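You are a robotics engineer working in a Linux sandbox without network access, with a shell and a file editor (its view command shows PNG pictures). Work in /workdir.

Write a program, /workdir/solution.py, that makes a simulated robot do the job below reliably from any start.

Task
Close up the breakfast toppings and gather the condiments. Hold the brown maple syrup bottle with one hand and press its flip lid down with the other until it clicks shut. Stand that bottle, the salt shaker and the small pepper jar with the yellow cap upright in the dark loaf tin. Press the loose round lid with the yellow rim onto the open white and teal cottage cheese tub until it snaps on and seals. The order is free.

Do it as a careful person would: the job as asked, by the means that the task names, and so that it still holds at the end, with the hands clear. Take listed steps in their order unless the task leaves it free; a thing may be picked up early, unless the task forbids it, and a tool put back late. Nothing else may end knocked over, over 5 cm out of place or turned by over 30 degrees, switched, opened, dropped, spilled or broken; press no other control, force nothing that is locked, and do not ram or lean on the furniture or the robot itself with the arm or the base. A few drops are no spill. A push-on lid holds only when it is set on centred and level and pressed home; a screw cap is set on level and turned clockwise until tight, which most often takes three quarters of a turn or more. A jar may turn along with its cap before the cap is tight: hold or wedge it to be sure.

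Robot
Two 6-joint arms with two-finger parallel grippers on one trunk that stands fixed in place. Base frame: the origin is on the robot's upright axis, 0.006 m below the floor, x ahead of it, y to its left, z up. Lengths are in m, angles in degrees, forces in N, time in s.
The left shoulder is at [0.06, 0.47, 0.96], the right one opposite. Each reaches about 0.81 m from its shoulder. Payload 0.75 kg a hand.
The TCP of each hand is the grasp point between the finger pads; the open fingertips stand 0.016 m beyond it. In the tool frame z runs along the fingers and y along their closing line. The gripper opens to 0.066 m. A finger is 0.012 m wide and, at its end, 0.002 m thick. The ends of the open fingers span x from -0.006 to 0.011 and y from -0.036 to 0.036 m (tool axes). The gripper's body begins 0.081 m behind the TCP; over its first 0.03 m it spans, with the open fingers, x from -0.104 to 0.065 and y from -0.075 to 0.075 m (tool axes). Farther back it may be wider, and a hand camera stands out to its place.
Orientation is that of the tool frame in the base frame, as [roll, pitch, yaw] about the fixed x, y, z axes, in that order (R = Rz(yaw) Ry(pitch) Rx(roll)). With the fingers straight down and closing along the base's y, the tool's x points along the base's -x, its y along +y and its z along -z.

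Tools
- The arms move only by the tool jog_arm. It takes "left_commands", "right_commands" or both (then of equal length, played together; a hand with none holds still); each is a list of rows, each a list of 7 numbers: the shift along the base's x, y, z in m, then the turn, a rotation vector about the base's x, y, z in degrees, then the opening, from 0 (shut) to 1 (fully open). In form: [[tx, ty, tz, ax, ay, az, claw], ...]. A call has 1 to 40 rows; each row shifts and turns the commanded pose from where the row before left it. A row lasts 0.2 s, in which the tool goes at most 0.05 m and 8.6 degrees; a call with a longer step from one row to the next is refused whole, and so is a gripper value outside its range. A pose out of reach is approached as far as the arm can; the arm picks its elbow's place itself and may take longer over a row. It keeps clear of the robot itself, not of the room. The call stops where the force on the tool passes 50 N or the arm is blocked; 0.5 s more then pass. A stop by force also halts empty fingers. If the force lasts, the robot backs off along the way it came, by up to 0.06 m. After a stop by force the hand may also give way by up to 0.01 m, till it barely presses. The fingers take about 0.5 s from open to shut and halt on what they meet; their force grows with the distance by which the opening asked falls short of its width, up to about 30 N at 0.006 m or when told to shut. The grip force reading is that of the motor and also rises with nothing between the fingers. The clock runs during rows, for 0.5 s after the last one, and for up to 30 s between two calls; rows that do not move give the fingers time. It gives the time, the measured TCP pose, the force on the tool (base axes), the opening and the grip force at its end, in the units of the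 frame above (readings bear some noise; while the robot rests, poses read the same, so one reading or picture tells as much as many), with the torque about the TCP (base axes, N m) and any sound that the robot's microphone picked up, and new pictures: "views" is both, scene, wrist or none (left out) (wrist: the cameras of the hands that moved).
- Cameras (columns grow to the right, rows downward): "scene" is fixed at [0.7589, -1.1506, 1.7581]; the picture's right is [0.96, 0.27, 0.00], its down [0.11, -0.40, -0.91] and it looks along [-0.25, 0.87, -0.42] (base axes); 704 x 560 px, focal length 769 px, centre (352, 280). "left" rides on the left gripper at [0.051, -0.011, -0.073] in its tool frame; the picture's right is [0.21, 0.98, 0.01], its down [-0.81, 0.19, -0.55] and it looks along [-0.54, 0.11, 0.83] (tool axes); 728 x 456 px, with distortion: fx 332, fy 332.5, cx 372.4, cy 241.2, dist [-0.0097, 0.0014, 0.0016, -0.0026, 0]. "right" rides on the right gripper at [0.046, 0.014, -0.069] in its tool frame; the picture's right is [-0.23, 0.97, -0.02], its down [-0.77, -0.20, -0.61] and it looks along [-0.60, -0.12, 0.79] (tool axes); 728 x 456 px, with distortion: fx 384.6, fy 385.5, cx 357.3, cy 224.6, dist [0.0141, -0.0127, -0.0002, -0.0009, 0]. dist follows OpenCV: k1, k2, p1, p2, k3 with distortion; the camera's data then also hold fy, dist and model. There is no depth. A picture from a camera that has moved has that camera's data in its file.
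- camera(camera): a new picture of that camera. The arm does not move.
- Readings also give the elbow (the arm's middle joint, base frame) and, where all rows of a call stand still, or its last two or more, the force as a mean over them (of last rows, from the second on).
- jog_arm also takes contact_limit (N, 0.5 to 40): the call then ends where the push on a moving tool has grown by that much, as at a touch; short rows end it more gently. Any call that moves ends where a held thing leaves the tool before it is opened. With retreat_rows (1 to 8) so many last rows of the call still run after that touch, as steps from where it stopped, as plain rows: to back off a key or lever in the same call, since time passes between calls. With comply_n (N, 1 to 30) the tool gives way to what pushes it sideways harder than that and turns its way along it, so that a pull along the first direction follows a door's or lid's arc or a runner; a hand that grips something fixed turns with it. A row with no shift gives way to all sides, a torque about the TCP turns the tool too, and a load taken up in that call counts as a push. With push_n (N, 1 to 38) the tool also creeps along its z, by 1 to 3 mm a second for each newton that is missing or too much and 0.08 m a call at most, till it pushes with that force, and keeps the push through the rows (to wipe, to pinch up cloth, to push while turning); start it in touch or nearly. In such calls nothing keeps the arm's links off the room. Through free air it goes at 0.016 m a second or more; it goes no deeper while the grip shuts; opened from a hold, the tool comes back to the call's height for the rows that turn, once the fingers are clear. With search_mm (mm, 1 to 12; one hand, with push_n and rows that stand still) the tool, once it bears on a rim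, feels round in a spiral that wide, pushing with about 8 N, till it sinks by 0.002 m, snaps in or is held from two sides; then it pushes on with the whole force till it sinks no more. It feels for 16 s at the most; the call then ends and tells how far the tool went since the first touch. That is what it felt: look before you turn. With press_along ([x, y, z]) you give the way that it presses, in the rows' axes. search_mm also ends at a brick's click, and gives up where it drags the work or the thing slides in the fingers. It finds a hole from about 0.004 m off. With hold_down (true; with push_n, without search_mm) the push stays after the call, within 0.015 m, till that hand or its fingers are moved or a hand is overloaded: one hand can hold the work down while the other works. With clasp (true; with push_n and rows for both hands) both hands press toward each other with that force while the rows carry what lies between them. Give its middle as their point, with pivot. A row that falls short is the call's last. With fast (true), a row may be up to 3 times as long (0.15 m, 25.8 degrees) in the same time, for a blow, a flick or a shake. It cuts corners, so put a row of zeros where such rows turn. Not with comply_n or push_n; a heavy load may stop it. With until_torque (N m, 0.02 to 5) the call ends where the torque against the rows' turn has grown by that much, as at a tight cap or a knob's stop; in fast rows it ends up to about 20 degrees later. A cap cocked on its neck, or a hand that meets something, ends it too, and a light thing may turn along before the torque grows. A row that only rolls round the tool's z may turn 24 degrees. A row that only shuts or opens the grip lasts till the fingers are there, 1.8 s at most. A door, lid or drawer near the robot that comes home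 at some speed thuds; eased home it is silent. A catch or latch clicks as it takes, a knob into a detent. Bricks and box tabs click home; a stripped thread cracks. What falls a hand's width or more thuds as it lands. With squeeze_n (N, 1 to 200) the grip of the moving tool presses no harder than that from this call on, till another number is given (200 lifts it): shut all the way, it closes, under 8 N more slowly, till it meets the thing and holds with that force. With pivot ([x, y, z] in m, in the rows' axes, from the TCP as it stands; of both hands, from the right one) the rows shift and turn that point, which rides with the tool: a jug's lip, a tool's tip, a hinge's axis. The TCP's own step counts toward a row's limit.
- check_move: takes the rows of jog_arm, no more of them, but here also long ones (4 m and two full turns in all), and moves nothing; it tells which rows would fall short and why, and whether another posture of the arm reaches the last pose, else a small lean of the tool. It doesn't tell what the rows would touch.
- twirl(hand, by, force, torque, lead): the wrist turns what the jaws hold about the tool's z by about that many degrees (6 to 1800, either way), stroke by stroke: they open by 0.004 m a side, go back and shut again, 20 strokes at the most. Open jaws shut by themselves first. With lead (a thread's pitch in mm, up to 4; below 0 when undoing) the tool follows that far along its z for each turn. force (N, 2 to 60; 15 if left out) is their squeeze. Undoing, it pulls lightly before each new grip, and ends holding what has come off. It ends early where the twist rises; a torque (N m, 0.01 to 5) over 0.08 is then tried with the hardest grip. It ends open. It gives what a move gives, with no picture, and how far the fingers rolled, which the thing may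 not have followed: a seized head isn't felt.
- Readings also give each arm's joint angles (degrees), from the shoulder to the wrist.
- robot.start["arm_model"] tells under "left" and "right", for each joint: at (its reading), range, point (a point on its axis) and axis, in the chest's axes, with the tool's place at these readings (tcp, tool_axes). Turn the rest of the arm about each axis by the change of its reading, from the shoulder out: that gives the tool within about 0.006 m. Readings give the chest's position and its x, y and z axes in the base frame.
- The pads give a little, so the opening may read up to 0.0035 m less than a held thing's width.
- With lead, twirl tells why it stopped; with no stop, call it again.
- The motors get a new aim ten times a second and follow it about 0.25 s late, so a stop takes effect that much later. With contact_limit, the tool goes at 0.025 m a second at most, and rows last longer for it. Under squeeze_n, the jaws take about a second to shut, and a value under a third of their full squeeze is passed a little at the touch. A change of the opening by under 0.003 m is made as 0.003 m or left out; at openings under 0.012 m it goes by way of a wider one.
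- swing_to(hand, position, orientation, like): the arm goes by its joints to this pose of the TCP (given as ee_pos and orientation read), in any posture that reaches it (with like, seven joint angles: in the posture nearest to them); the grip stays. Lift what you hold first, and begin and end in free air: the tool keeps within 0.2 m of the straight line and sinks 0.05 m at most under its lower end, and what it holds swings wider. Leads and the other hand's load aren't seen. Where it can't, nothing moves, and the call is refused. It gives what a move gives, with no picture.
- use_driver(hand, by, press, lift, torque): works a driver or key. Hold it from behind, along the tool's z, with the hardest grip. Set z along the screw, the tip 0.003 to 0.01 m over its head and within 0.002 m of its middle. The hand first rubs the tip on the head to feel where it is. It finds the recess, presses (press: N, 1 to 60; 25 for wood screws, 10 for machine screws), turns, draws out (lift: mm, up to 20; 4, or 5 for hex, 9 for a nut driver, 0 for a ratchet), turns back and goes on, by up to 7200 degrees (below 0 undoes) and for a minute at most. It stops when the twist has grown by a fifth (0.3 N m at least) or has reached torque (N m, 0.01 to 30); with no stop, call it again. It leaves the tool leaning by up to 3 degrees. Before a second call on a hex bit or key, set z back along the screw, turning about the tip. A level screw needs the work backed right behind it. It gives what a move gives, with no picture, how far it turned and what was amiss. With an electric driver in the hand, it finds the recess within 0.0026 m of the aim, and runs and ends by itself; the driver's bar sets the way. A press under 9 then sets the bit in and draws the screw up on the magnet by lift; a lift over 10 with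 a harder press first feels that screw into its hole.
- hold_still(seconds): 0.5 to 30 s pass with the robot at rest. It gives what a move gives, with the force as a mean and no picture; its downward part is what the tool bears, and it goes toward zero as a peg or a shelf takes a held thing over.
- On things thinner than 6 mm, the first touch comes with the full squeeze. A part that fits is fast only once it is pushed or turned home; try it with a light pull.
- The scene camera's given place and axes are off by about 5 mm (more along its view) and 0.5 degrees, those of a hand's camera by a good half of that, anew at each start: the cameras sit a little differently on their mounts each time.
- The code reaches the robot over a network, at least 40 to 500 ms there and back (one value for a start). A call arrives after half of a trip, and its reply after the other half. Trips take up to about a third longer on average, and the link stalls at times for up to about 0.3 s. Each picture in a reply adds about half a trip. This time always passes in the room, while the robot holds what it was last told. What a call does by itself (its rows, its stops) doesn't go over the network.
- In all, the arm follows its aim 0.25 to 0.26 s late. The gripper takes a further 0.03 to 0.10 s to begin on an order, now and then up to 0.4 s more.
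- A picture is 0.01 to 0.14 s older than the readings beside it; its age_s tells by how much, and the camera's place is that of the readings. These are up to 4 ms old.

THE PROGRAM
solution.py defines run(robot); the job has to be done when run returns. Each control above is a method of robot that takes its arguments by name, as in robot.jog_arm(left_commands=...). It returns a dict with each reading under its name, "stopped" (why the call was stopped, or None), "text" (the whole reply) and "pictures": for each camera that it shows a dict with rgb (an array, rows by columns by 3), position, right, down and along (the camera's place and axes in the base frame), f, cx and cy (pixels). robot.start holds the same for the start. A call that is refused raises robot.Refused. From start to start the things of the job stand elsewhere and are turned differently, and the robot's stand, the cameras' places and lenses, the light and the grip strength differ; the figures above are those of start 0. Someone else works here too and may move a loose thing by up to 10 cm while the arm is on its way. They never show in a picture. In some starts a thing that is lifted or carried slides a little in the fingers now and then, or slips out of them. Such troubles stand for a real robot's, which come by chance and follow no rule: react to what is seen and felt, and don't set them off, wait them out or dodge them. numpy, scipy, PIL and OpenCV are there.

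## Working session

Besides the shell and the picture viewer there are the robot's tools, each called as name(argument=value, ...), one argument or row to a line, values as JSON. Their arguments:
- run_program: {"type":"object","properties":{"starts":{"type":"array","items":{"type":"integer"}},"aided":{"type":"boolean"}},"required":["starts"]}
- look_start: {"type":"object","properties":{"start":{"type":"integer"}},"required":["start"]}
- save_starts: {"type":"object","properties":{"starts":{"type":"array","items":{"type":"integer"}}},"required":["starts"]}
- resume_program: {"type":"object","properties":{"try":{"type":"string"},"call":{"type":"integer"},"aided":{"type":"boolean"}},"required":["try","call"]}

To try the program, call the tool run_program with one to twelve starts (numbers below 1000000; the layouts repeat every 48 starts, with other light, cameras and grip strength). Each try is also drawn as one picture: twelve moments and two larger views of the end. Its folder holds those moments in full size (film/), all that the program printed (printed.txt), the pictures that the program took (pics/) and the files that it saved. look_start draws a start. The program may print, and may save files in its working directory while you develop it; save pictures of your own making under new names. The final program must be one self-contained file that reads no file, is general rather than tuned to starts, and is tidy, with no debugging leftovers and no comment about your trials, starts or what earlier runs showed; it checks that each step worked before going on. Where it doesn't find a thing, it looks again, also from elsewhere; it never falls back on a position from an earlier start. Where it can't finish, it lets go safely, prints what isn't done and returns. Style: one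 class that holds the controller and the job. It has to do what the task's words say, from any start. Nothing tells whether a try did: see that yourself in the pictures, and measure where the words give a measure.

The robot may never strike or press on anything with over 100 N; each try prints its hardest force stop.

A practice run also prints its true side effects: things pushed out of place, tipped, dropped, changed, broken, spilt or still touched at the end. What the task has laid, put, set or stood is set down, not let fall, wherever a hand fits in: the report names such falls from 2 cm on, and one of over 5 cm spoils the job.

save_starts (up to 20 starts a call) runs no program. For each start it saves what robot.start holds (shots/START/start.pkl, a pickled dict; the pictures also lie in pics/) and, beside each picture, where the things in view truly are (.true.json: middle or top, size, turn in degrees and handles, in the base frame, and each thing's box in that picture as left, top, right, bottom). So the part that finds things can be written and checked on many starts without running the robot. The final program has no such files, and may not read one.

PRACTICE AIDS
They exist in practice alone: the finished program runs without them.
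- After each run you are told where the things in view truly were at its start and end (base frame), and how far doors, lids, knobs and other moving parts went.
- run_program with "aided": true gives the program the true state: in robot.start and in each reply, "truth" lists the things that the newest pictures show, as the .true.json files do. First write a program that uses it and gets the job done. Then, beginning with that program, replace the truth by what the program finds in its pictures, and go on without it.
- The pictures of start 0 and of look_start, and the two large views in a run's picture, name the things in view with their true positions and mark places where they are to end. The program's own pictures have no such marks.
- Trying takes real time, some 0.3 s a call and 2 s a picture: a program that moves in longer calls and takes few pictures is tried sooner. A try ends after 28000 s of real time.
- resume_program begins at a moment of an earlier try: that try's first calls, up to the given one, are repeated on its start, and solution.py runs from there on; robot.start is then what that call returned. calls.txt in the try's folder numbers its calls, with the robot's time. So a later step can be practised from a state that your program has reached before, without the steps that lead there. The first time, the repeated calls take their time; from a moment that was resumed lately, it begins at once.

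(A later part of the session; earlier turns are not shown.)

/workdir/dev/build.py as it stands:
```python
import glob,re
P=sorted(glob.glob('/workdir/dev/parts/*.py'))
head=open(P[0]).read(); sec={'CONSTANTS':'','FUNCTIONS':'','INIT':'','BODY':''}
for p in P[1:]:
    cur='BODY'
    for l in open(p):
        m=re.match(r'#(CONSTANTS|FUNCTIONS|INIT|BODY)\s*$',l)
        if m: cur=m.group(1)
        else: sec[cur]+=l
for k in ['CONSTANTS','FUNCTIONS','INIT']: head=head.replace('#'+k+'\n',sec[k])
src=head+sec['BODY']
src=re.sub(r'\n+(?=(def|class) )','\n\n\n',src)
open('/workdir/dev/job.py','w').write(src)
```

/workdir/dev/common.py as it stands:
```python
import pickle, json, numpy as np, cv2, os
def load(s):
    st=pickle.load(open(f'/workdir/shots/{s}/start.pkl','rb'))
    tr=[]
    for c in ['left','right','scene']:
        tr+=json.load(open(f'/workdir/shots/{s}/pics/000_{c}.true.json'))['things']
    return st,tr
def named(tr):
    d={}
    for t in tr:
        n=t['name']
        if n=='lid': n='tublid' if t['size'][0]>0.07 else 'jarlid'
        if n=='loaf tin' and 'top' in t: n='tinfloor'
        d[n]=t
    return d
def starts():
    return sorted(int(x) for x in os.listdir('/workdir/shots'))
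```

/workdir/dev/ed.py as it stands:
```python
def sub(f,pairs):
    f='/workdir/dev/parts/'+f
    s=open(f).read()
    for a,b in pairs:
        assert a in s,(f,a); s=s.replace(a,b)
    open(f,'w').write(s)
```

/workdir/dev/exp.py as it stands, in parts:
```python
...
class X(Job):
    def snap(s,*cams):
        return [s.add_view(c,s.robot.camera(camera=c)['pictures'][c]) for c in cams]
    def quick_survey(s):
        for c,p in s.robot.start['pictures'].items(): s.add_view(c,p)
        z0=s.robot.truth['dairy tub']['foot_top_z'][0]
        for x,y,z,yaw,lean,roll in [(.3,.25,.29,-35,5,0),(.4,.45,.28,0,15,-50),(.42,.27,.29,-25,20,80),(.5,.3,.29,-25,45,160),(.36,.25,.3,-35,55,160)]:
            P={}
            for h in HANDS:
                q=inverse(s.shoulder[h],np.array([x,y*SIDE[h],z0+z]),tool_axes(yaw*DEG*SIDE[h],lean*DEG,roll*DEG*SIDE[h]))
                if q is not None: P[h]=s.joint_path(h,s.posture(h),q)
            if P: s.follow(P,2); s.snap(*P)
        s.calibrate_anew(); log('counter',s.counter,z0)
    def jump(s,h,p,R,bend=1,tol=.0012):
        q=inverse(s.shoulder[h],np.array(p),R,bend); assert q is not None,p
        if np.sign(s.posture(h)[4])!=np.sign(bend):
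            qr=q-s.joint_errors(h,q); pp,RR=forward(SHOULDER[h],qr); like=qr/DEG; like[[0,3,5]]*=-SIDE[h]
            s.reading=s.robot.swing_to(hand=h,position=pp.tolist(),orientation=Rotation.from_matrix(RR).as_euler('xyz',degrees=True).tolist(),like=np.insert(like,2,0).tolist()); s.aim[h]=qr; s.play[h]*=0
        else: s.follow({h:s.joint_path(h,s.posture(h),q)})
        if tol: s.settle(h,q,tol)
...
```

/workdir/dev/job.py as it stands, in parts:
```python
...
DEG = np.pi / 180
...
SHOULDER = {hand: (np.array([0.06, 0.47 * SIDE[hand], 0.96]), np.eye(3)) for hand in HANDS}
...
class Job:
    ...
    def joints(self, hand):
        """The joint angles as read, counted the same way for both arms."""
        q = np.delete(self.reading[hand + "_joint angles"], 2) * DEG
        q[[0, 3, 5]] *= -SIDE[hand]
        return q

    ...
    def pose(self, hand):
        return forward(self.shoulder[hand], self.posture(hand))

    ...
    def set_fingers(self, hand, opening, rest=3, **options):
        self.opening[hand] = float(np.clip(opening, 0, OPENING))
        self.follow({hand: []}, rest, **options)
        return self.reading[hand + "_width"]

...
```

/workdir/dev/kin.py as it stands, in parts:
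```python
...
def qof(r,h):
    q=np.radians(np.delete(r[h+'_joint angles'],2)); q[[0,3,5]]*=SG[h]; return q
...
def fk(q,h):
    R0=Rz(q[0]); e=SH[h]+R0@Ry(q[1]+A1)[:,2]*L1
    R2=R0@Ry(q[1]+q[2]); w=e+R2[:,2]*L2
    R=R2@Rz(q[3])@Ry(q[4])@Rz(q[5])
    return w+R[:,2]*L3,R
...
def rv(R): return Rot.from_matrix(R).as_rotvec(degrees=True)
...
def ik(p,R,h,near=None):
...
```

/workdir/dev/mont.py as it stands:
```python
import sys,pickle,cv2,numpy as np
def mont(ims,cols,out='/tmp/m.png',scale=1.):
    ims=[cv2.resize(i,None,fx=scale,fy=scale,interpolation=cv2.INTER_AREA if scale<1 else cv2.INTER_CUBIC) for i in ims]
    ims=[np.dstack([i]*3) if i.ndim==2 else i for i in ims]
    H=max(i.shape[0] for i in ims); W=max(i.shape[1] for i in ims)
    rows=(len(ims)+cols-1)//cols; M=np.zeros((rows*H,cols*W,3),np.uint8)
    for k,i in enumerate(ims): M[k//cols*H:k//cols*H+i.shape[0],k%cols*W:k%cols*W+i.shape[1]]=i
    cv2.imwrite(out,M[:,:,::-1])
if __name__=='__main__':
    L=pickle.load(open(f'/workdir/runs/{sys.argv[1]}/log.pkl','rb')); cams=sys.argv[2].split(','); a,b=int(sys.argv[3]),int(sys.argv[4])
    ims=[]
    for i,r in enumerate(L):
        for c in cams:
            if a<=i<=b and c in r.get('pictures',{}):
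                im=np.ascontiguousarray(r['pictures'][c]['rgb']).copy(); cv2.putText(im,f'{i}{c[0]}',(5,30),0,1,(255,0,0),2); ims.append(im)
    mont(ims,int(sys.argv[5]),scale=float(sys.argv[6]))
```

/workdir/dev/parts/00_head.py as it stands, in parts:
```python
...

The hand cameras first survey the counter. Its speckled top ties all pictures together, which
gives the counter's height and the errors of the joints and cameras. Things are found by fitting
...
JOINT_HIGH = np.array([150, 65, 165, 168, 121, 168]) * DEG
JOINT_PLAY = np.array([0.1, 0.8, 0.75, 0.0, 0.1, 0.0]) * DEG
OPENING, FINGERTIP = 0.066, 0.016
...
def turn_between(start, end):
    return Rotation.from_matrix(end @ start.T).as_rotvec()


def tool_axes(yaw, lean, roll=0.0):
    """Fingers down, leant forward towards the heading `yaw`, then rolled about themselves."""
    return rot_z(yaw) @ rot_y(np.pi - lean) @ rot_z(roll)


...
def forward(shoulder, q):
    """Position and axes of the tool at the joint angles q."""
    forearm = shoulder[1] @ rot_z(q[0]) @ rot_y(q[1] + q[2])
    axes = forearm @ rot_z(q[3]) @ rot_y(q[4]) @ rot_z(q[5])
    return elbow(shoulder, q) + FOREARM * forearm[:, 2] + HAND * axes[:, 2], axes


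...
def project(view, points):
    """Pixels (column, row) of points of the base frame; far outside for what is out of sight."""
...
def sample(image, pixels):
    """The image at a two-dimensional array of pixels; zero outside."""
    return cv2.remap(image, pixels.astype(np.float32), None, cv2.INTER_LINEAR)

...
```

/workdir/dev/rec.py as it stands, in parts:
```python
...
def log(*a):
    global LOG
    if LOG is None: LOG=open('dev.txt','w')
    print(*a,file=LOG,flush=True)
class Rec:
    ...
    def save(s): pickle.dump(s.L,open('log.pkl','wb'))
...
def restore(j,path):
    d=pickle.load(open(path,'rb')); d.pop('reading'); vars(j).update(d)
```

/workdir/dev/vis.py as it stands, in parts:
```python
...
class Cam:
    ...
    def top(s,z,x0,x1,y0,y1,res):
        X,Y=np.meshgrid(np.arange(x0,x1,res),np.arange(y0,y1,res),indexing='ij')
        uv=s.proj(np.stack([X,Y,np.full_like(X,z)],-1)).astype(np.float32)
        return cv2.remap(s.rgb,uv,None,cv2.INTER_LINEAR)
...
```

```bash
cd /workdir/dev; sed -n '7,200p' ../runs/006_start1/dev.txt | sed 's/jog_arm//; s/  */ /g; s/ w0.0 [0-9.]*//' | cut -c1-130 | grep -v "line r1"; python3 mont.py 006_start1 right 17 200 3 0.8
```

```text
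lid [[ 0.3531 -0.2726 0.8955]
 [ 0.353 -0.2712 0.8955]
 [ 0.3542 -0.2718 0.8955]
 [ 0.3541 -0.2718 0.8955]] [0.35, -0.267, 0.894]
 #16 30.0 _run_code/jump l29 [0.2965, 0.4046, 1.1807] F[-9.1, 1.9, -11.2] w0.0659 0.1 
 #17 35.6 _run_code/jump r25 [0.3521, -0.2664, 1.1183] F[-12.2, -9.1, -10.7] w0.0659 0.1 
 #18 36.5 jump/settle r1 [0.3497, -0.2679, 1.1177] F[-12.6, -7.3, -10.5] w0.0659 0.0 
STATE s1 at call 18
 miss [-5.3 -5.6 -2.5] [-0.2 -0.4 1.1 0.3 0.5 -0.6] [ 42. 5. 110. -0. 65. 9.]
 #20 39.9 line/settle r1 [0.3227, -0.2241, 0.929] F[-9.4, -9.3, -1.4] w0.0659 0.0 
 #21 40.6 line/settle r1 [0.3202, -0.2292, 0.925] F[1.1, 1.9, 4.6] w0.0659 0.1 
 #22 41.5 line/settle r1 [0.3237, -0.2248, 0.93] F[-10.6, -9.1, -3.3] w0.0659 0.0 
 #23 42.3 line/settle r1 [0.3184, -0.2285, 0.9247] F[11.6, 9.9, -0.3] w0.0659 0.0 
 #25 44.0 _run_code/set_fingers r3 [0.3182, -0.2289, 0.9239] F[13.2, 10.5, -1.1] 
table 0.9015113454834568
 #26 46.1 _run_code/line r7 [0.3943, -0.3234, 0.9317] F[-12.9, -5.4, -3.4] 
 miss [4.1 2.9 3.6] [ 0.1 0.1 -0.9 0.1 0. 0.6] [ 23. 6. 109. -0. 66. -10.]
 #27 46.9 line/settle r1 [0.3868, -0.3281, 0.9249] F[12.5, 4.7, -0.8] 
 #28 47.7 line/settle r1 [0.3933, -0.3254, 0.9302] F[-0.9, -1.6, -8.4] 
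 #29 48.6 line/settle r1 [0.386, -0.3276, 0.9249] F[7.3, 2.1, -3.4] 
 #30 49.4 line/settle r1 [0.3935, -0.3239, 0.9317] F[-11.6, -6.8, -3.3] 
 #31 50.4 _run_code/line r2 [0.386, -0.328, 0.9099] F[1.7, 1.5, 6.6] 
 miss [-3.8 -1.5 -1.6] [-0. -0.2 0.6 0.1 0.2 -0.2] [ 23. 7. 111. -0. 62. -10.]
 #32 51.2 line/settle r1 [0.392, -0.326, 0.9128] F[-12.8, -3.7, 1.0] 
 #33 52.0 line/settle r1 [0.3887, -0.3273, 0.9103] F[12.4, 5.5, -2.7] 
 #34 52.8 line/settle r1 [0.3918, -0.325, 0.9126] F[0.7, -0.1, -7.3] 
 #35 53.6 line/settle r1 [0.3891, -0.327, 0.9104] F[12.6, 5.6, -2.5] 
 miss [-1.7 -1.1 -0.7] [ 0. -0.1 0.3 -0.1 0.1 0.2] [ 23. 7. 112. -0. 61. -11.]
 dz 2.7
 miss [1.2 0.5 1.6] [-0. -0.1 -0.2 0.1 -0. -0.4] [ 23. 7. 112. -0. 60. -11.]
 dz 1.3
 miss [-0.1 0.3 3. ] [-0. -0.5 0. 0.2 0.1 -0.4] [ 23. 7. 112. -0. 60. -11.]
 dz 1.3
 miss [ 0.1 -0.3 3. ] [ 0. -0.5 0. -0.1 0.1 0.1] [ 23. 7. 112. -0. 60. -11.]
 dz 1.3
 miss [0. 0. 3.] [ 0.1 -0.5 0. -0.1 0.1 0.2] [ 23. 7. 112. -0. 60. -11.]
 dz 1.3
 #42 58.8 _run_code/line r2 [0.3946, -0.3241, 0.9292] F[1.1, -0.5, -9.5] 
 miss [ 5. 2.2 -8.3] [-0. 1.9 -0.8 0.1 -0.6 0.2] [ 23. 5. 108. -0. 67. -11.]
 #43 59.6 line/settle r1 [0.3873, -0.327, 0.9359] F[14.0, 6.1, -1.8] 
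 #44 60.4 line/settle r1 [0.3918, -0.3249, 0.9415] F[-0.7, 0.5, -6.9] 
 #45 61.3 line/settle r1 [0.3856, -0.3277, 0.9339] F[3.4, 2.2, 4.9] 
 #46 62.1 line/settle r1 [0.3929, -0.3251, 0.9414] F[-13.3, -5.3, -3.6] 
centre 0.9115113454832053
 #47 63.5 _run_code/line r4 [0.348, -0.2701, 0.9266] F[11.5, 6.6, 2.2] 
 miss [-2.3 -1.9 -1.3] [ 0. -0.1 0.4 -0.1 0.3 0.2] [ 34. 4. 111. -0. 64. 0.]
 #48 64.3 line/settle r1 [0.3527, -0.2664, 0.9304] F[-2.4, -2.4, -7.3] 
 #49 65.1 line/settle r1 [0.3481, -0.2701, 0.9254] F[9.1, 7.4, -1.5] 
 #50 65.9 line/settle r1 [0.3524, -0.2675, 0.9304] F[-4.5, -2.3, -7.4] 
 #51 66.7 line/settle r1 [0.3471, -0.2712, 0.9239] F[10.0, 6.4, 1.2] 
 miss [2.3 0.9 1.2] [-0.1 0.2 -0.5 0. 0.1 -0.1] [ 34. 5. 111. -0. 64. -0.]
 #53 68.3 line/settle r1 [0.3479, -0.27, 0.918] F[13.1, 7.8, -0.8] 
 #54 69.1 line/settle r1 [0.3517, -0.2663, 0.9235] F[0.5, 0.6, -8.8] 
 #55 69.9 line/settle r1 [0.3483, -0.269, 0.921] F[11.8, 7.9, -1.9] 
 #56 70.7 line/settle r1 [0.3526, -0.2667, 0.9245] F[-2.9, 0.0, -6.7] 
 miss [1.1 0.4 1.6] [ 0. -0.2 -0.1 -0.1 -0.1 -0.3] [ 34. 5. 111. -0. 64. 0.]
 dz 9.5
 miss [ 0.7 -0.3 0.5] [-0. -0.1 -0. -0.1 -0.1 -0. ] [ 34. 6. 111. -0. 64. 0.]
 dz 7.0
 miss [-3.3 -2.2 -3.2] [-0.1 0. 0.6 0.3 0. -0. ] [ 34. 6. 111. -0. 63. 0.]
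 dz 0.8
 miss [0.3 0.2 3.6] [-0. -0.5 -0.1 0.1 0.1 -0. ] [ 34. 6. 112. -0. 62. 0.]
 dz 1.4
 miss [2.4 2.4 2.9] [ 0.1 -0.1 -0.4 0.1 -0.2 -0. ] [ 34. 6. 112. -0. 62. 0.]
 dz 1.3
 #63 75.9 _run_code/line r2 [0.3501, -0.2681, 0.9311] F[-0.1, -0.2, -10.1] 
 miss [ 0.1 0.1 -6.3] [ 0.1 1. 0.1 -0.1 -0.3 -0. ] [ 34. 3. 110. -0. 67. 0.]
 #64 76.7 line/settle r1 [0.3495, -0.2682, 0.9373] F[-0.3, 0.9, -9.9] 
rim 0.9115113454832053
 #65 78.1 _run_code/line r3 [0.3718, -0.3086, 0.927] F[1.7, 1.6, 5.9] 
 miss [-4.7 -2.1 -1. ] [-0.1 -0.5 0.9 0.2 0. 0.2] [ 27. 5. 110. -0. 65. -7.]
 #66 78.9 line/settle r1 [0.3804, -0.3055, 0.9306] F[-12.1, -5.3, -1.2] 
 #67 79.7 line/settle r1 [0.375, -0.307, 0.9246] F[13.6, 5.9, -1.9] 
 #68 80.5 line/settle r1 [0.3783, -0.3052, 0.9302] F[0.2, -0.1, -8.7] 
 #69 81.3 line/settle r1 [0.3733, -0.3078, 0.926] F[13.8, 7.0, -1.2] 
 miss [2. 0.2 3.6] [-0.1 -0.4 -0.3 0. -0.1 -0. ] [ 27. 6. 110. -0. 65. -7.]
 #71 82.9 line/settle r1 [0.3735, -0.3075, 0.9189] F[2.2, 0.8, 5.9] 
 #72 83.8 line/settle r1 [0.3798, -0.3039, 0.924] F[-11.7, -6.5, -1.1] 
 #73 84.6 line/settle r1 [0.3727, -0.3081, 0.9176] F[13.7, 7.3, -2.6] 
 #74 85.6 line/settle r1 [0.3793, -0.306, 0.9252] F[0.8, 0.4, -8.8] 
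 miss [-3.2 -1.3 -1.2] [ 0.1 -0.2 0.5 -0.1 0.2 0. ] [ 27. 6. 110. -0. 64. -7.]
 dz 6.9
 miss [-1.4 -0.4 -1.2] [ 0. 0.1 0.2 0. 0.1 -0.1] [ 27. 5. 111. -0. 63. -7.]
 dz 2.7
 miss [0.9 0.1 1.8] [-0.1 -0.2 -0.2 0.1 0.1 -0.2] [ 27. 6. 112. -0. 62. -7.]
 dz 1.5
 miss [-0. 0.3 2.5] [-0.1 -0.4 0. 0.2 0. -0.1] [ 27. 6. 112. -0. 62. -7.]
 dz 1.0
 miss [0.6 0.3 3. ] [ 0.1 -0.5 -0. -0.2 -0.1 0.2] [ 27. 6. 112. -0. 62. -7.]
 dz 1.0
 #81 90.8 _run_code/line r2 [0.3798, -0.3052, 0.9318] F[0.1, -0.3, -9.5] 
 miss [ 3.9 1.5 -5.6] [-0. 1.2 -0.4 -0.1 -0.8 0.1] [ 27. 4. 109. -0. 67. -7.]
 #82 91.6 line/settle r1 [0.3735, -0.3077, 0.9353] F[13.8, 6.8, -0.5] 
 #83 92.4 line/settle r1 [0.3777, -0.3046, 0.941] F[0.0, 0.6, -8.4] 
 #84 93.2 line/settle r1 [0.3739, -0.3068, 0.9366] F[1.2, 1.3, 4.8] 
 #85 94.0 line/settle r1 [0.3782, -0.3054, 0.9392] F[-12.1, -5.2, -1.1] 
 #86 95.4 _run_code/set_fingers r3 [0.3795, -0.3047, 0.9405] F[-12.6, -5.7, -2.3] w0.03 0.1 
 #87 96.4 _run_code/line r2 [0.3732, -0.3101, 0.9151] F[1.7, 1.5, 7.0] w0.03 0.0 
 miss [-3.4 -2.7 -2.5] [-0.1 -0. 0.6 -0.1 0.3 -0.1] [ 27. 5. 112. 0. 62. -7.]
 #88 97.2 line/settle r1 [0.3796, -0.3068, 0.9192] F[-11.8, -6.2, -0.3] w0.03 0.0 
 #89 98.0 line/settle r1 [0.375, -0.3087, 0.9151] F[2.9, 1.6, 5.3] w0.03 0.1 
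 #90 98.8 line/settle r1 [0.3801, -0.305, 0.9207] F[-12.2, -7.4, -2.6] w0.03 0.0 
 #91 99.6 line/settle r1 [0.3741, -0.309, 0.9148] F[5.3, 2.2, 8.3] w0.03 0.1 
 miss [-0.5 -0.3 9.3] [-0.1 -1.4 -0.1 0.1 0.7 -0.2] [ 26. 7. 112. 0. 61. -7.]
 #93 102.4 _run_code/set_fingers r6 [0.3776, -0.3062, 0.9148] F[-1.1, 0.5, 19.8] 
 TRUTH tublid {'centre': [0.36, -0.264, 0.894], 'yaw': -95.0, 'tilt': 0, 'foot_top_z': [0.889, 0.899]}
 #95 103.6 _run_code/line r2 [0.3798, -0.3064, 0.9301] F[-0.4, 0.7, -9.1] 
 miss [ 2.6 0.9 -7.8] [-0.1 1.4 -0.2 0.1 -0.6 -0. ] [ 26. 3. 110. 0. 65. -7.]
 TRUTH tublid {'centre': [0.36, -0.264, 0.894], 'yaw': -95.0, 'tilt': 0, 'foot_top_z': [0.889, 0.899]}
```

View /tmp/m.png

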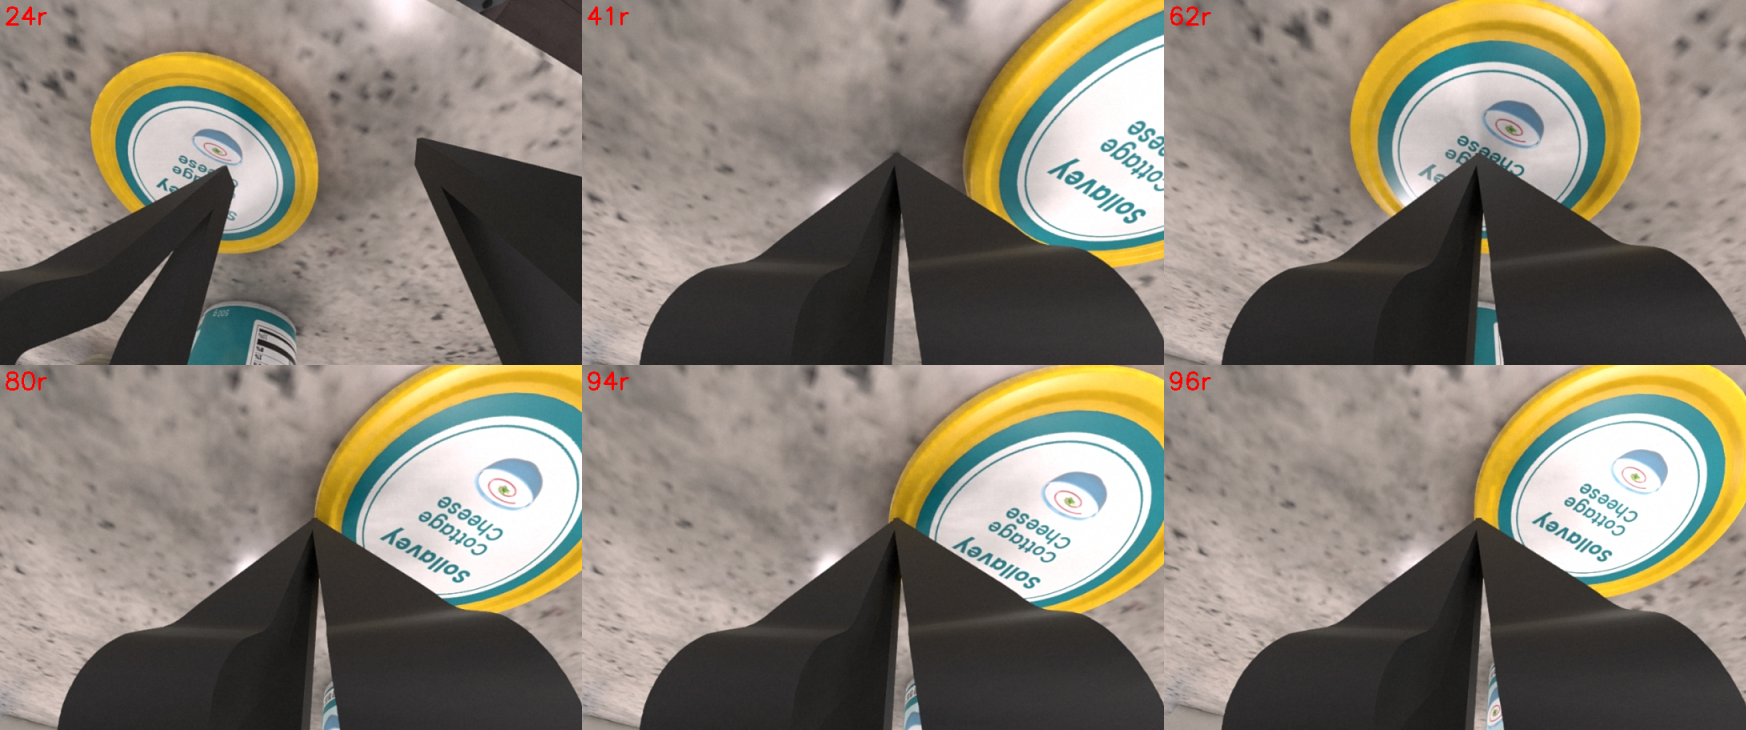

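```bash
cd /workdir/dev && cat > servo2.py <<'EOF'
from vis import *
import sys
def jac(q,h):
    p,R=fk(q,h); return np.array([np.r_[(fk(q+1e-5*e,h)[0]-p),np.radians(rv(fk(q+1e-5*e,h)[1]@R.T))]/1e-5 for e in np.eye(6)]).T
def data(run,h):
    L=pickle.load(open(f'/workdir/runs/{run}/log.pkl','rb')); p,R=pose(L[0],h); qp=qof(L[0],h); out=[]
    for r in L[1:]:
        if 'time_s' not in r: continue
        if 'cmd' in r: p,R=r['cmd'][h]
        else:
            if h+'_commands' not in r['call'][1]: continue
            for row in r['call'][1][h+'_commands']: p=p+row[:3]; R=Rot.from_rotvec(row[3:6],degrees=True).as_matrix()@R
        q=qof(r,h); qc=ik(p,R,h,q)
        if qc is None or abs(q[4])<.3: continue
        J=jac(q,h)
        out.append(np.r_[q,np.degrees(q-qp),np.degrees(qc-q),J[:3].T@r[h+'_contact_force'],J[3:].T@r[h+'_moment']]); qp=q
    return np.array(out)
if __name__=='__main__':
    np.set_printoptions(precision=2,floatmode='fixed',sign=' ')
    D=data('006_start1','right')
    for d in D[:36]: print(np.degrees(d[1:3]).round(),'dq',d[[6,7,8,10]],'lag',d[12:18],'tau',d[18:23]+d[24:29],'M',d[28:29])
EOF
python3 servo2.py
```

```text
[-5.00 73.00] dq [ 43.10  14.30 -18.00  -1.50] lag [-0.10  0.39 -0.64  0.19 -0.15  0.09] tau [-0.54  1.59  4.95 -0.21  3.02] M [ 0.38]
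[-10.00  82.00] dq [-38.90  -5.10   9.00 -13.50] lag [-0.49 -1.44  0.52  0.55 -0.35 -0.01] tau [ 0.58 -0.04 -3.07  0.28 -2.24] M [ 0.01]
[  1.00  68.00] dq [ 24.70  11.10 -14.50  -2.70] lag [ 0.65 -0.04 -0.30 -0.80 -0.46  0.41] tau [-0.64  0.92  3.97 -0.34  3.13] M [ 0.37]
[-4.00 83.00] dq [ -9.00  -4.70  15.80 -33.50] lag [ 0.03 -2.36  1.48 -0.41 -2.09  0.18] tau [ 0.34 -0.14 -4.95  0.17 -3.27] M [ 0.41]
[-28.00 108.00] dq [ 16.90 -24.70  24.90 -13.20] lag [ 0.64 -1.77  1.44 -1.18 -1.90  1.17] tau [-0.08 -0.04 -4.18 -0.17 -2.29] M [ 0.41]
[-1.00 80.00] dq [ -2.20  27.80 -28.70  55.10] lag [-0.27  0.55 -0.77  0.25  0.47  0.38] tau [-0.17  1.08  5.04 -0.22  2.77] M [-0.32]
[  0.00  79.00] dq [-0.80  0.90 -0.90  2.20] lag [-0.18  0.36 -0.54  0.19  0.42 -0.12] tau [ 0.37  1.09  4.81  0.04  2.55] M [-0.32]
[   5.00  111.00] dq [  7.90   4.60  32.00 -35.40] lag [ 0.23  0.72 -0.06 -0.06 -0.32  0.45] tau [-0.22 -1.62 -1.61 -0.25  0.05] M [ 0.32]
[   5.00  109.00] dq [ 0.60  0.40 -1.40 -0.90] lag [-0.15  0.72 -1.21  0.29  0.04 -0.27] tau [-0.09  1.23  4.99 -0.08  2.96] M [ 0.32]
[   5.00  110.00] dq [-0.50  0.00  0.90  0.20] lag [-0.23  0.71 -0.27  0.44  0.40 -0.39] tau [ 0.26 -2.06 -2.27  0.05 -0.75] M [-0.35]
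[   5.00  109.00] dq [ 0.00  0.10 -1.20  0.30] lag [ 0.09  0.61 -1.12  0.19  0.26 -0.01] tau [ 0.17  1.26  5.07 -0.08  2.44] M [-0.35]
[   5.00  110.00] dq [ 0.10  0.00  1.10  0.00] lag [ 0.11 -1.10 -0.08 -0.06 -0.08  0.27] tau [-0.19 -0.13 -4.63 -0.06 -2.75] M [ 0.30]
[   5.00  110.00] dq [ 0.10 -0.10  0.30 -0.20] lag [ 0.01 -1.00 -0.38  0.04  0.12  0.07] tau [-0.39  0.17 -4.86 -0.26 -2.98] M [ 0.39]
[   6.00  107.00] dq [-19.30   1.00  -2.90   1.10] lag [-0.31  0.52 -1.00 -0.02  0.32 -0.49] tau [ 0.02  1.23  5.00 -0.04  2.38] M [-0.41]
[   6.00  109.00] dq [-0.30  0.00  1.40  0.10] lag [-0.15 -1.17 -0.01 -0.07  0.21 -0.36] tau [-0.33 -0.30 -4.26  0.05 -2.78] M [-0.11]
[   6.00  108.00] dq [ 0.00  0.00 -1.10 -0.10] lag [ 0.22 -1.26 -0.93 -0.12  0.00  0.07] tau [-0.42  2.92  2.56 -0.22  0.08] M [-0.18]
[   6.00  109.00] dq [ 0.20 -0.30  1.50 -0.30] lag [ 0.18 -1.05 -0.34 -0.18  0.29  0.40] tau [-0.34  0.65 -1.86 -0.19 -1.82] M [-0.29]
[   6.00  108.00] dq [ 0.20  0.10 -1.60  0.30] lag [-0.06  0.66 -1.15 -0.03  0.48 -0.08] tau [-0.60  1.23  4.82 -0.32  2.30] M [-0.35]
[   7.00  111.00] dq [-0.20  0.80  3.50 -3.70] lag [-0.22  0.84 -0.24 -0.14  0.08  0.08] tau [ 0.31 -2.14 -2.13  0.13 -0.08] M [ 0.32]
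[   7.00  110.00] dq [-0.10  0.30 -0.90 -0.30] lag [-0.09  0.73 -1.43 -0.25  0.18  0.13] tau [ 0.65  0.59  4.53  0.15  2.97] M [ 0.32]
[   7.00  111.00] dq [ 0.10  0.00  0.50  0.30] lag [ 0.15 -0.99 -0.11 -0.06  0.18  0.08] tau [-0.01 -0.07 -4.26  0.07 -3.07] M [-0.36]
[   7.00  110.00] dq [ 0.20  0.00 -0.50 -0.30] lag [-0.02 -1.10 -1.30  0.04  0.08  0.04] tau [-0.09  2.96  2.08 -0.06  0.22] M [ 0.35]
[   7.00  111.00] dq [-0.20  0.00  0.50  0.10] lag [-0.19 -1.22  0.01  0.03  0.28 -0.11] tau [ 0.05 -0.09 -4.33 -0.02 -3.06] M [-0.30]
[   7.00  112.00] dq [-0.10  0.00  0.80 -0.80] lag [-0.19  0.51 -0.32  0.13  0.04 -0.35] tau [ 0.38 -1.87 -2.43  0.09 -0.41] M [ 0.33]
[   7.00  112.00] dq [-0.10  0.00  0.30 -0.90] lag [-0.14  0.65 -0.15  0.04  0.08  0.05] tau [ 0.42 -3.67 -3.94  0.16 -0.47] M [ 0.41]
[   7.00  112.00] dq [ 0.00  0.00  0.00  0.00] lag [-0.09  1.13 -0.16 -0.16 -0.04  0.46] tau [ 0.25 -5.15 -5.01  0.17 -0.38] M [ 0.51]
[   7.00  112.00] dq [ 0.10  0.00  0.00  0.00] lag [ 0.10  1.62 -0.17 -0.05 -0.16  0.31] tau [-0.22 -5.37 -2.63 -0.07  1.03] M [ 0.22]
[   7.00  112.00] dq [ 0.00  0.00  0.00  0.00] lag [ 0.05  2.10 -0.18  0.05 -0.28  0.12] tau [-0.31 -6.66 -2.35 -0.29  1.86] M [ 0.24]
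[   7.00  107.00] dq [ 0.00 -0.30 -4.80  6.00] lag [ 0.08 -1.39 -0.89 -0.04  0.48 -0.10] tau [-0.28  3.09  1.95 -0.31 -0.56] M [-0.35]
[   5.00  108.00] dq [ 0.10 -1.90  1.20  0.80] lag [ 0.02 -1.38  0.20 -0.04  0.24 -0.11] tau [-0.06 -0.11 -4.74  0.17 -3.44] M [-0.38]
[   5.00  107.00] dq [ 0.00 -0.20 -1.00  0.00] lag [-0.05 -1.18 -0.71 -0.03 -0.19 -0.13] tau [ 0.24  2.55  2.10  0.18  0.13] M [ 0.04]
[   5.00  109.00] dq [-0.10  0.00  1.60 -0.60] lag [-0.02  0.62 -0.22 -0.12  0.18  0.05] tau [ 0.18 -1.52 -2.28  0.11 -0.46] M [ 0.32]
[   5.00  107.00] dq [ 0.00  0.20 -1.70  0.60] lag [ 0.02  0.63 -1.03 -0.11  0.14  0.14] tau [ 0.15  1.22  5.11  0.04  2.50] M [-0.36]
[   4.00  111.00] dq [11.40 -0.70  4.00 -2.70] lag [-0.01 -0.92  0.12  0.01 -0.34 -0.12] tau [-0.38 -0.85 -4.56 -0.10 -2.27] M [ 0.37]
[   4.00  110.00] dq [ 0.10  0.00 -0.90 -0.40] lag [-0.14 -0.85 -0.84  0.14 -0.22 -0.36] tau [-0.21  2.95  3.34 -0.16  0.93] M [ 0.25]
[   4.00  111.00] dq [-0.10  0.00  1.10 -0.20] lag [-0.36 -0.79  0.11  0.17  0.30 -0.51] tau [ 0.25 -0.21 -3.77  0.25 -2.66] M [-0.33]
```

```bash
cd /workdir/dev && cat > servo3.py <<'EOF'
from servo2 import *
np.set_printoptions(precision=1,floatmode='fixed',sign=' ')
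for run in sys.argv[1:]:
  for h in SH:
    D=data(run,h)
    if len(D)<9: continue
    ts=D[:,19]-D[:,22]; te=D[:,20]-D[:,22]; o=''
    for n,j,t in (('sh',1,ts),('el',2,te)):
        up=D[:,6+j]>.8; dn=D[:,6+j]<-.8
        A=np.c_[-t,np.ones(len(t)),np.cos(D[:,5])]; k=np.linalg.lstsq(A,D[:,12+j],rcond=None)[0]
        o+=f' | {n} f+ {np.median(t[up]):.1f}({t[up].std():.1f}) f- {np.median(t[dn]):.1f}({t[dn].std():.1f}) deg/Nm {k[0]:.2f} c {k[1]:.2f} roll {k[2]:.2f} res {np.std(A@k-D[:,12+j]):.2f}'
    print(run,h,o)
EOF
python3 servo3.py 005_start1 005_start18 005_start6 006_start1
```

```text
005_start1 left  | sh f+ -2.0(0.6) f- 3.0(0.5) deg/Nm 0.35 c -0.70 roll 0.60 res 0.21 | el f+ -1.1(0.5) f- 1.5(0.5) deg/Nm 0.21 c 0.26 roll -0.48 res 0.33
005_start1 right  | sh f+ -1.8(0.5) f- 2.8(0.5) deg/Nm 0.35 c -0.72 roll 0.54 res 0.21 | el f+ -1.3(0.6) f- 1.8(0.3) deg/Nm 0.26 c 0.43 roll -0.54 res 0.30
005_start18 left  | sh f+ -1.6(0.3) f- 2.7(0.6) deg/Nm 0.39 c -0.64 roll 0.45 res 0.32 | el f+ -2.0(0.5) f- 2.4(0.3) deg/Nm 0.23 c 1.20 roll -0.56 res 0.54
005_start18 right  | sh f+ -1.5(0.4) f- 2.6(0.5) deg/Nm 0.41 c -0.55 roll 0.31 res 0.39 | el f+ -1.7(0.6) f- 2.0(0.4) deg/Nm 0.28 c 1.45 roll -0.61 res 0.64
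005_start6 left  | sh f+ -1.5(0.4) f- 2.5(0.4) deg/Nm 0.94 c -0.03 roll -0.17 res 2.42 | el f+ -1.8(0.5) f- 1.5(0.9) deg/Nm -0.13 c -0.22 roll -1.26 res 3.11
005_start6 right  | sh f+ -1.7(0.7) f- 2.6(0.5) deg/Nm 1.05 c -0.09 roll -0.45 res 2.29 | el f+ -0.8(1.0) f- 1.6(0.8) deg/Nm -0.62 c -0.12 roll -1.99 res 3.17
006_start1 right  | sh f+ -1.7(0.4) f- 3.0(0.5) deg/Nm 0.31 c -0.73 roll 0.60 res 0.26 | el f+ -1.8(0.8) f- 2.3(0.4) deg/Nm 0.17 c 0.31 roll -0.90 res 0.26
```

```bash
cd /workdir/dev && python3 - <<'EOF'
from ed import sub
sub('00_head.py',[('[0.1, 0.8, 0.75, 0.0, 0.1, 0.0]','[0, 0.85, 0.36, 0, 0, 0]')])
EOF
python3 build.py; cat > gap.py <<'EOF'
from vis import *
from common import load
from mont import mont
ims=[]
for s in range(48):
    st,tr=load(s); c=Cam(st['pictures']['scene'])
    z=named(tr)['dairy tub']['foot_top_z'][0]
    if z>.86: continue
    im=np.ascontiguousarray(c.top(z,.16,.45,-.55,.2,.0016)[::-1,::-1])
    for x,col in((.18,(255,0,0)),(.22,(0,255,0)),(.26,(0,128,255))):
        im[int((.45-x)/.0016),::4]=col
    cv2.putText(im,f'{s} {z}',(5,20),0,.7,(255,0,255),2)
    ims.append(im)
mont(ims,4)
EOF
python3 gap.py
```

```text
(no output)
```

View /tmp/m.png

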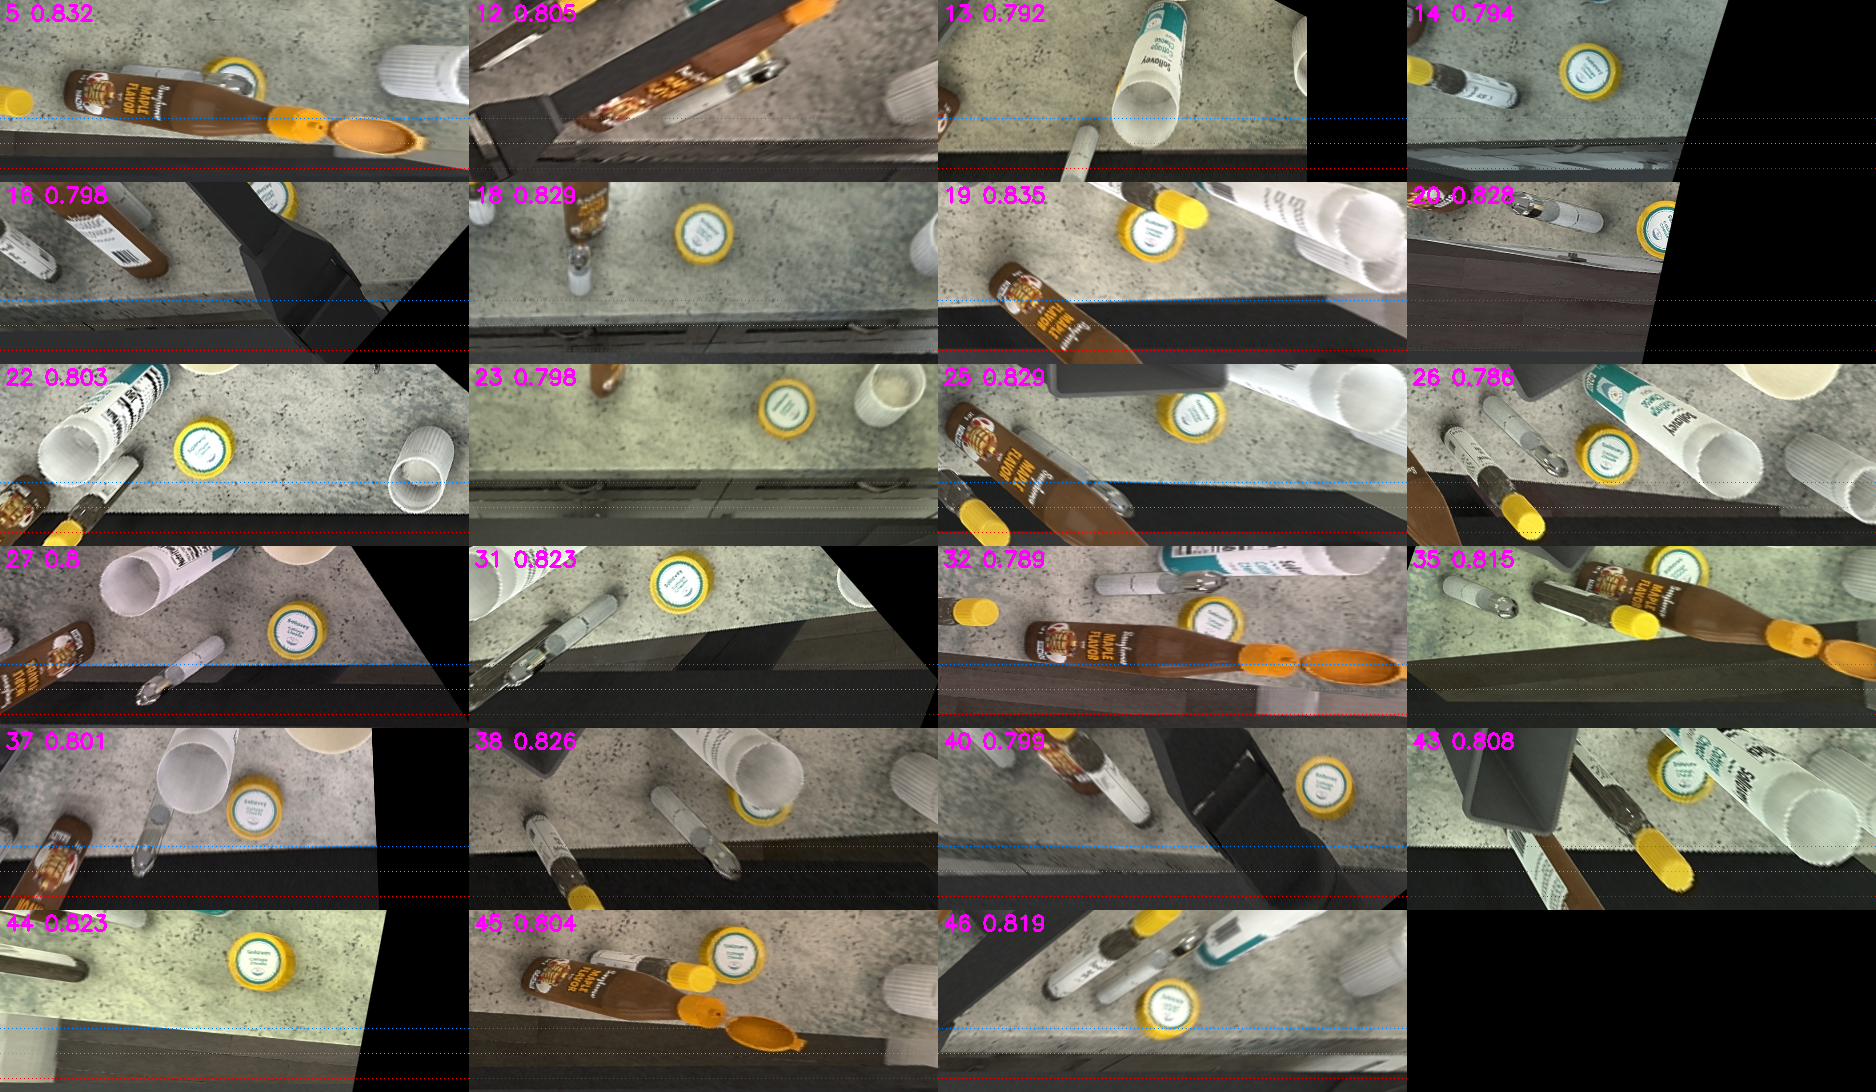

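```bash
cd /workdir/dev && cat > ../solution.py <<'EOF'
import sys
sys.path.insert(0,'/workdir/dev')
from exp import *
from mont import mont
def run(robot):
    r=Rec(robot); j=X(r); restore(j,'/workdir/runs/006_start1/s1.pkl')
    try:
        h='right'
        p0,R0=forward(SHOULDER[h],j.joints(h))
        for x in (.215,.2,.195,.19,.185,.17):
            R=tool_axes(0,0,np.pi/2); a=np.array([x,-.2,.95]); b=np.array([x,-.2,.82])
            o=robot.check_move(right_commands=[[*(a-p0),*(turn_between(R0,R)/DEG),0],[*(b-a),0,0,0,0]]); log(x,o)
        j.jump('right',[.36,-.17,1.25],tool_axes(80*DEG,50*DEG),tol=0)
        ims=[]
        for roll,ax,off,g in [(-30,0,-.033,.066),(60,1,0,.066),(60,1,0,0),(-120,1,0,.066)]:
            j.opening['left']=g
            j.jump('left',[.33,.12,1.16],tool_axes(-30*DEG,0,roll*DEG),tol=0); j.set_fingers('left',g); v=j.snap('right')[0]
            p,R=j.pose('left'); res=.0005
            a,b=np.meshgrid(np.arange(-.13,.13,res),np.arange(-.26,.04,res)); P=np.zeros(a.shape+(3,)); P[...,ax]=a; P[...,2]=b; P[...,1-ax]=off
            im=cv2.convertScaleAbs(sample(v.rgb,project(v,p+P@R.T)),alpha=1.6)
            im[::40,::3]=(255,0,0); im[::3,20::40]=(255,0,0); im[520]=(0,0,255); im[:,260]=(0,0,255); ims.append(im); log((v.position-p)@R)
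        mont(ims,4,'grip.png')
    finally: r.save()
EOF
```

```text
(no output)
```

resume_program(
  try="006_start1",
  call=18,
  aided=true,
)

```text
start 1: the program crashed; ended at 40 s after 7 calls; force stops 0; side effects: none; picture: runs/007_start1/film.png
truly, at the start (base frame, m): maple flavor bottle middle [0.359, 0.012, 0.975], turned -98.0 degrees; maple flavor bottle flip lid middle [0.395, 0.007, 1.073], turned to 137.3 degrees (shut 0.0, open 150.0); spice jar middle [0.48, 0.266, 0.94], turned -63.0 degrees; salt shaker middle [0.287, -0.074, 0.937], turned 20.0 degrees; dairy tub middle [0.484, -0.208, 0.945], turned -16.0 degrees; flour ramekin middle [0.411, -0.506, 0.913], turned -67.0 degrees; rolling pin middle [0.37, 0.603, 0.918], turned -58.0 degrees; lid middle [0.48, 0.266, 0.986], turned -63.0 degrees; lid middle [0.35, -0.267, 0.894], turned -95.0 degrees; pastry blender middle [0.428, -0.773, 0.902], turned -91.0 degrees
truly, at the end (base frame, m): maple flavor bottle middle [0.359, 0.012, 0.975], turned -98.0 degrees; maple flavor bottle flip lid middle [0.395, 0.007, 1.073], turned to 137.3 degrees (shut 0.0, open 150.0); spice jar middle [0.48, 0.266, 0.94], turned -63.0 degrees; salt shaker middle [0.287, -0.074, 0.937], turned 20.0 degrees; dairy tub middle [0.484, -0.208, 0.945], turned -16.0 degrees; lid middle [0.48, 0.266, 0.986], turned -63.0 degrees; rolling pin middle [0.37, 0.603, 0.918], turned -58.0 degrees; lid middle [0.35, -0.267, 0.894], turned -95.0 degrees; loaf tin middle [0.543, 0.039, 0.925], turned 158.0 degrees
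truly, parts that move: maple flavor bottle flip lid turns from 0 (shut) to 150 (open) degrees: 137.3 at the start, 137.3 to 137.3 on the way, 137.3 at the end; island right drawer slides from 0 (shut) to 413 (open) mm: 0 at the start, 0 to 0 on the way, 0 at the end
Traceback (most recent call last):
  File "solution.py", line 17, in run
    j.jump('left',[.33,.12,1.16],tool_axes(-30*DEG,0,roll*DEG),tol=0); j.set_fingers('left',g); v=j.snap('right')[0]
    ~~~~~~^^^^^^^^^^^^^^^^^^^^^^^^^^^^^^^^^^^^^^^^^^^^^^^^^^^^^^^^^^^
  File "/workdir/dev/exp.py", line 17, in jump
    q=inverse(s.shoulder[h],np.array(p),R,bend); assert q is not None,p
                                                        ^^^^^^^^^^^^^
AssertionError: [0.33, 0.12, 1.16]
```

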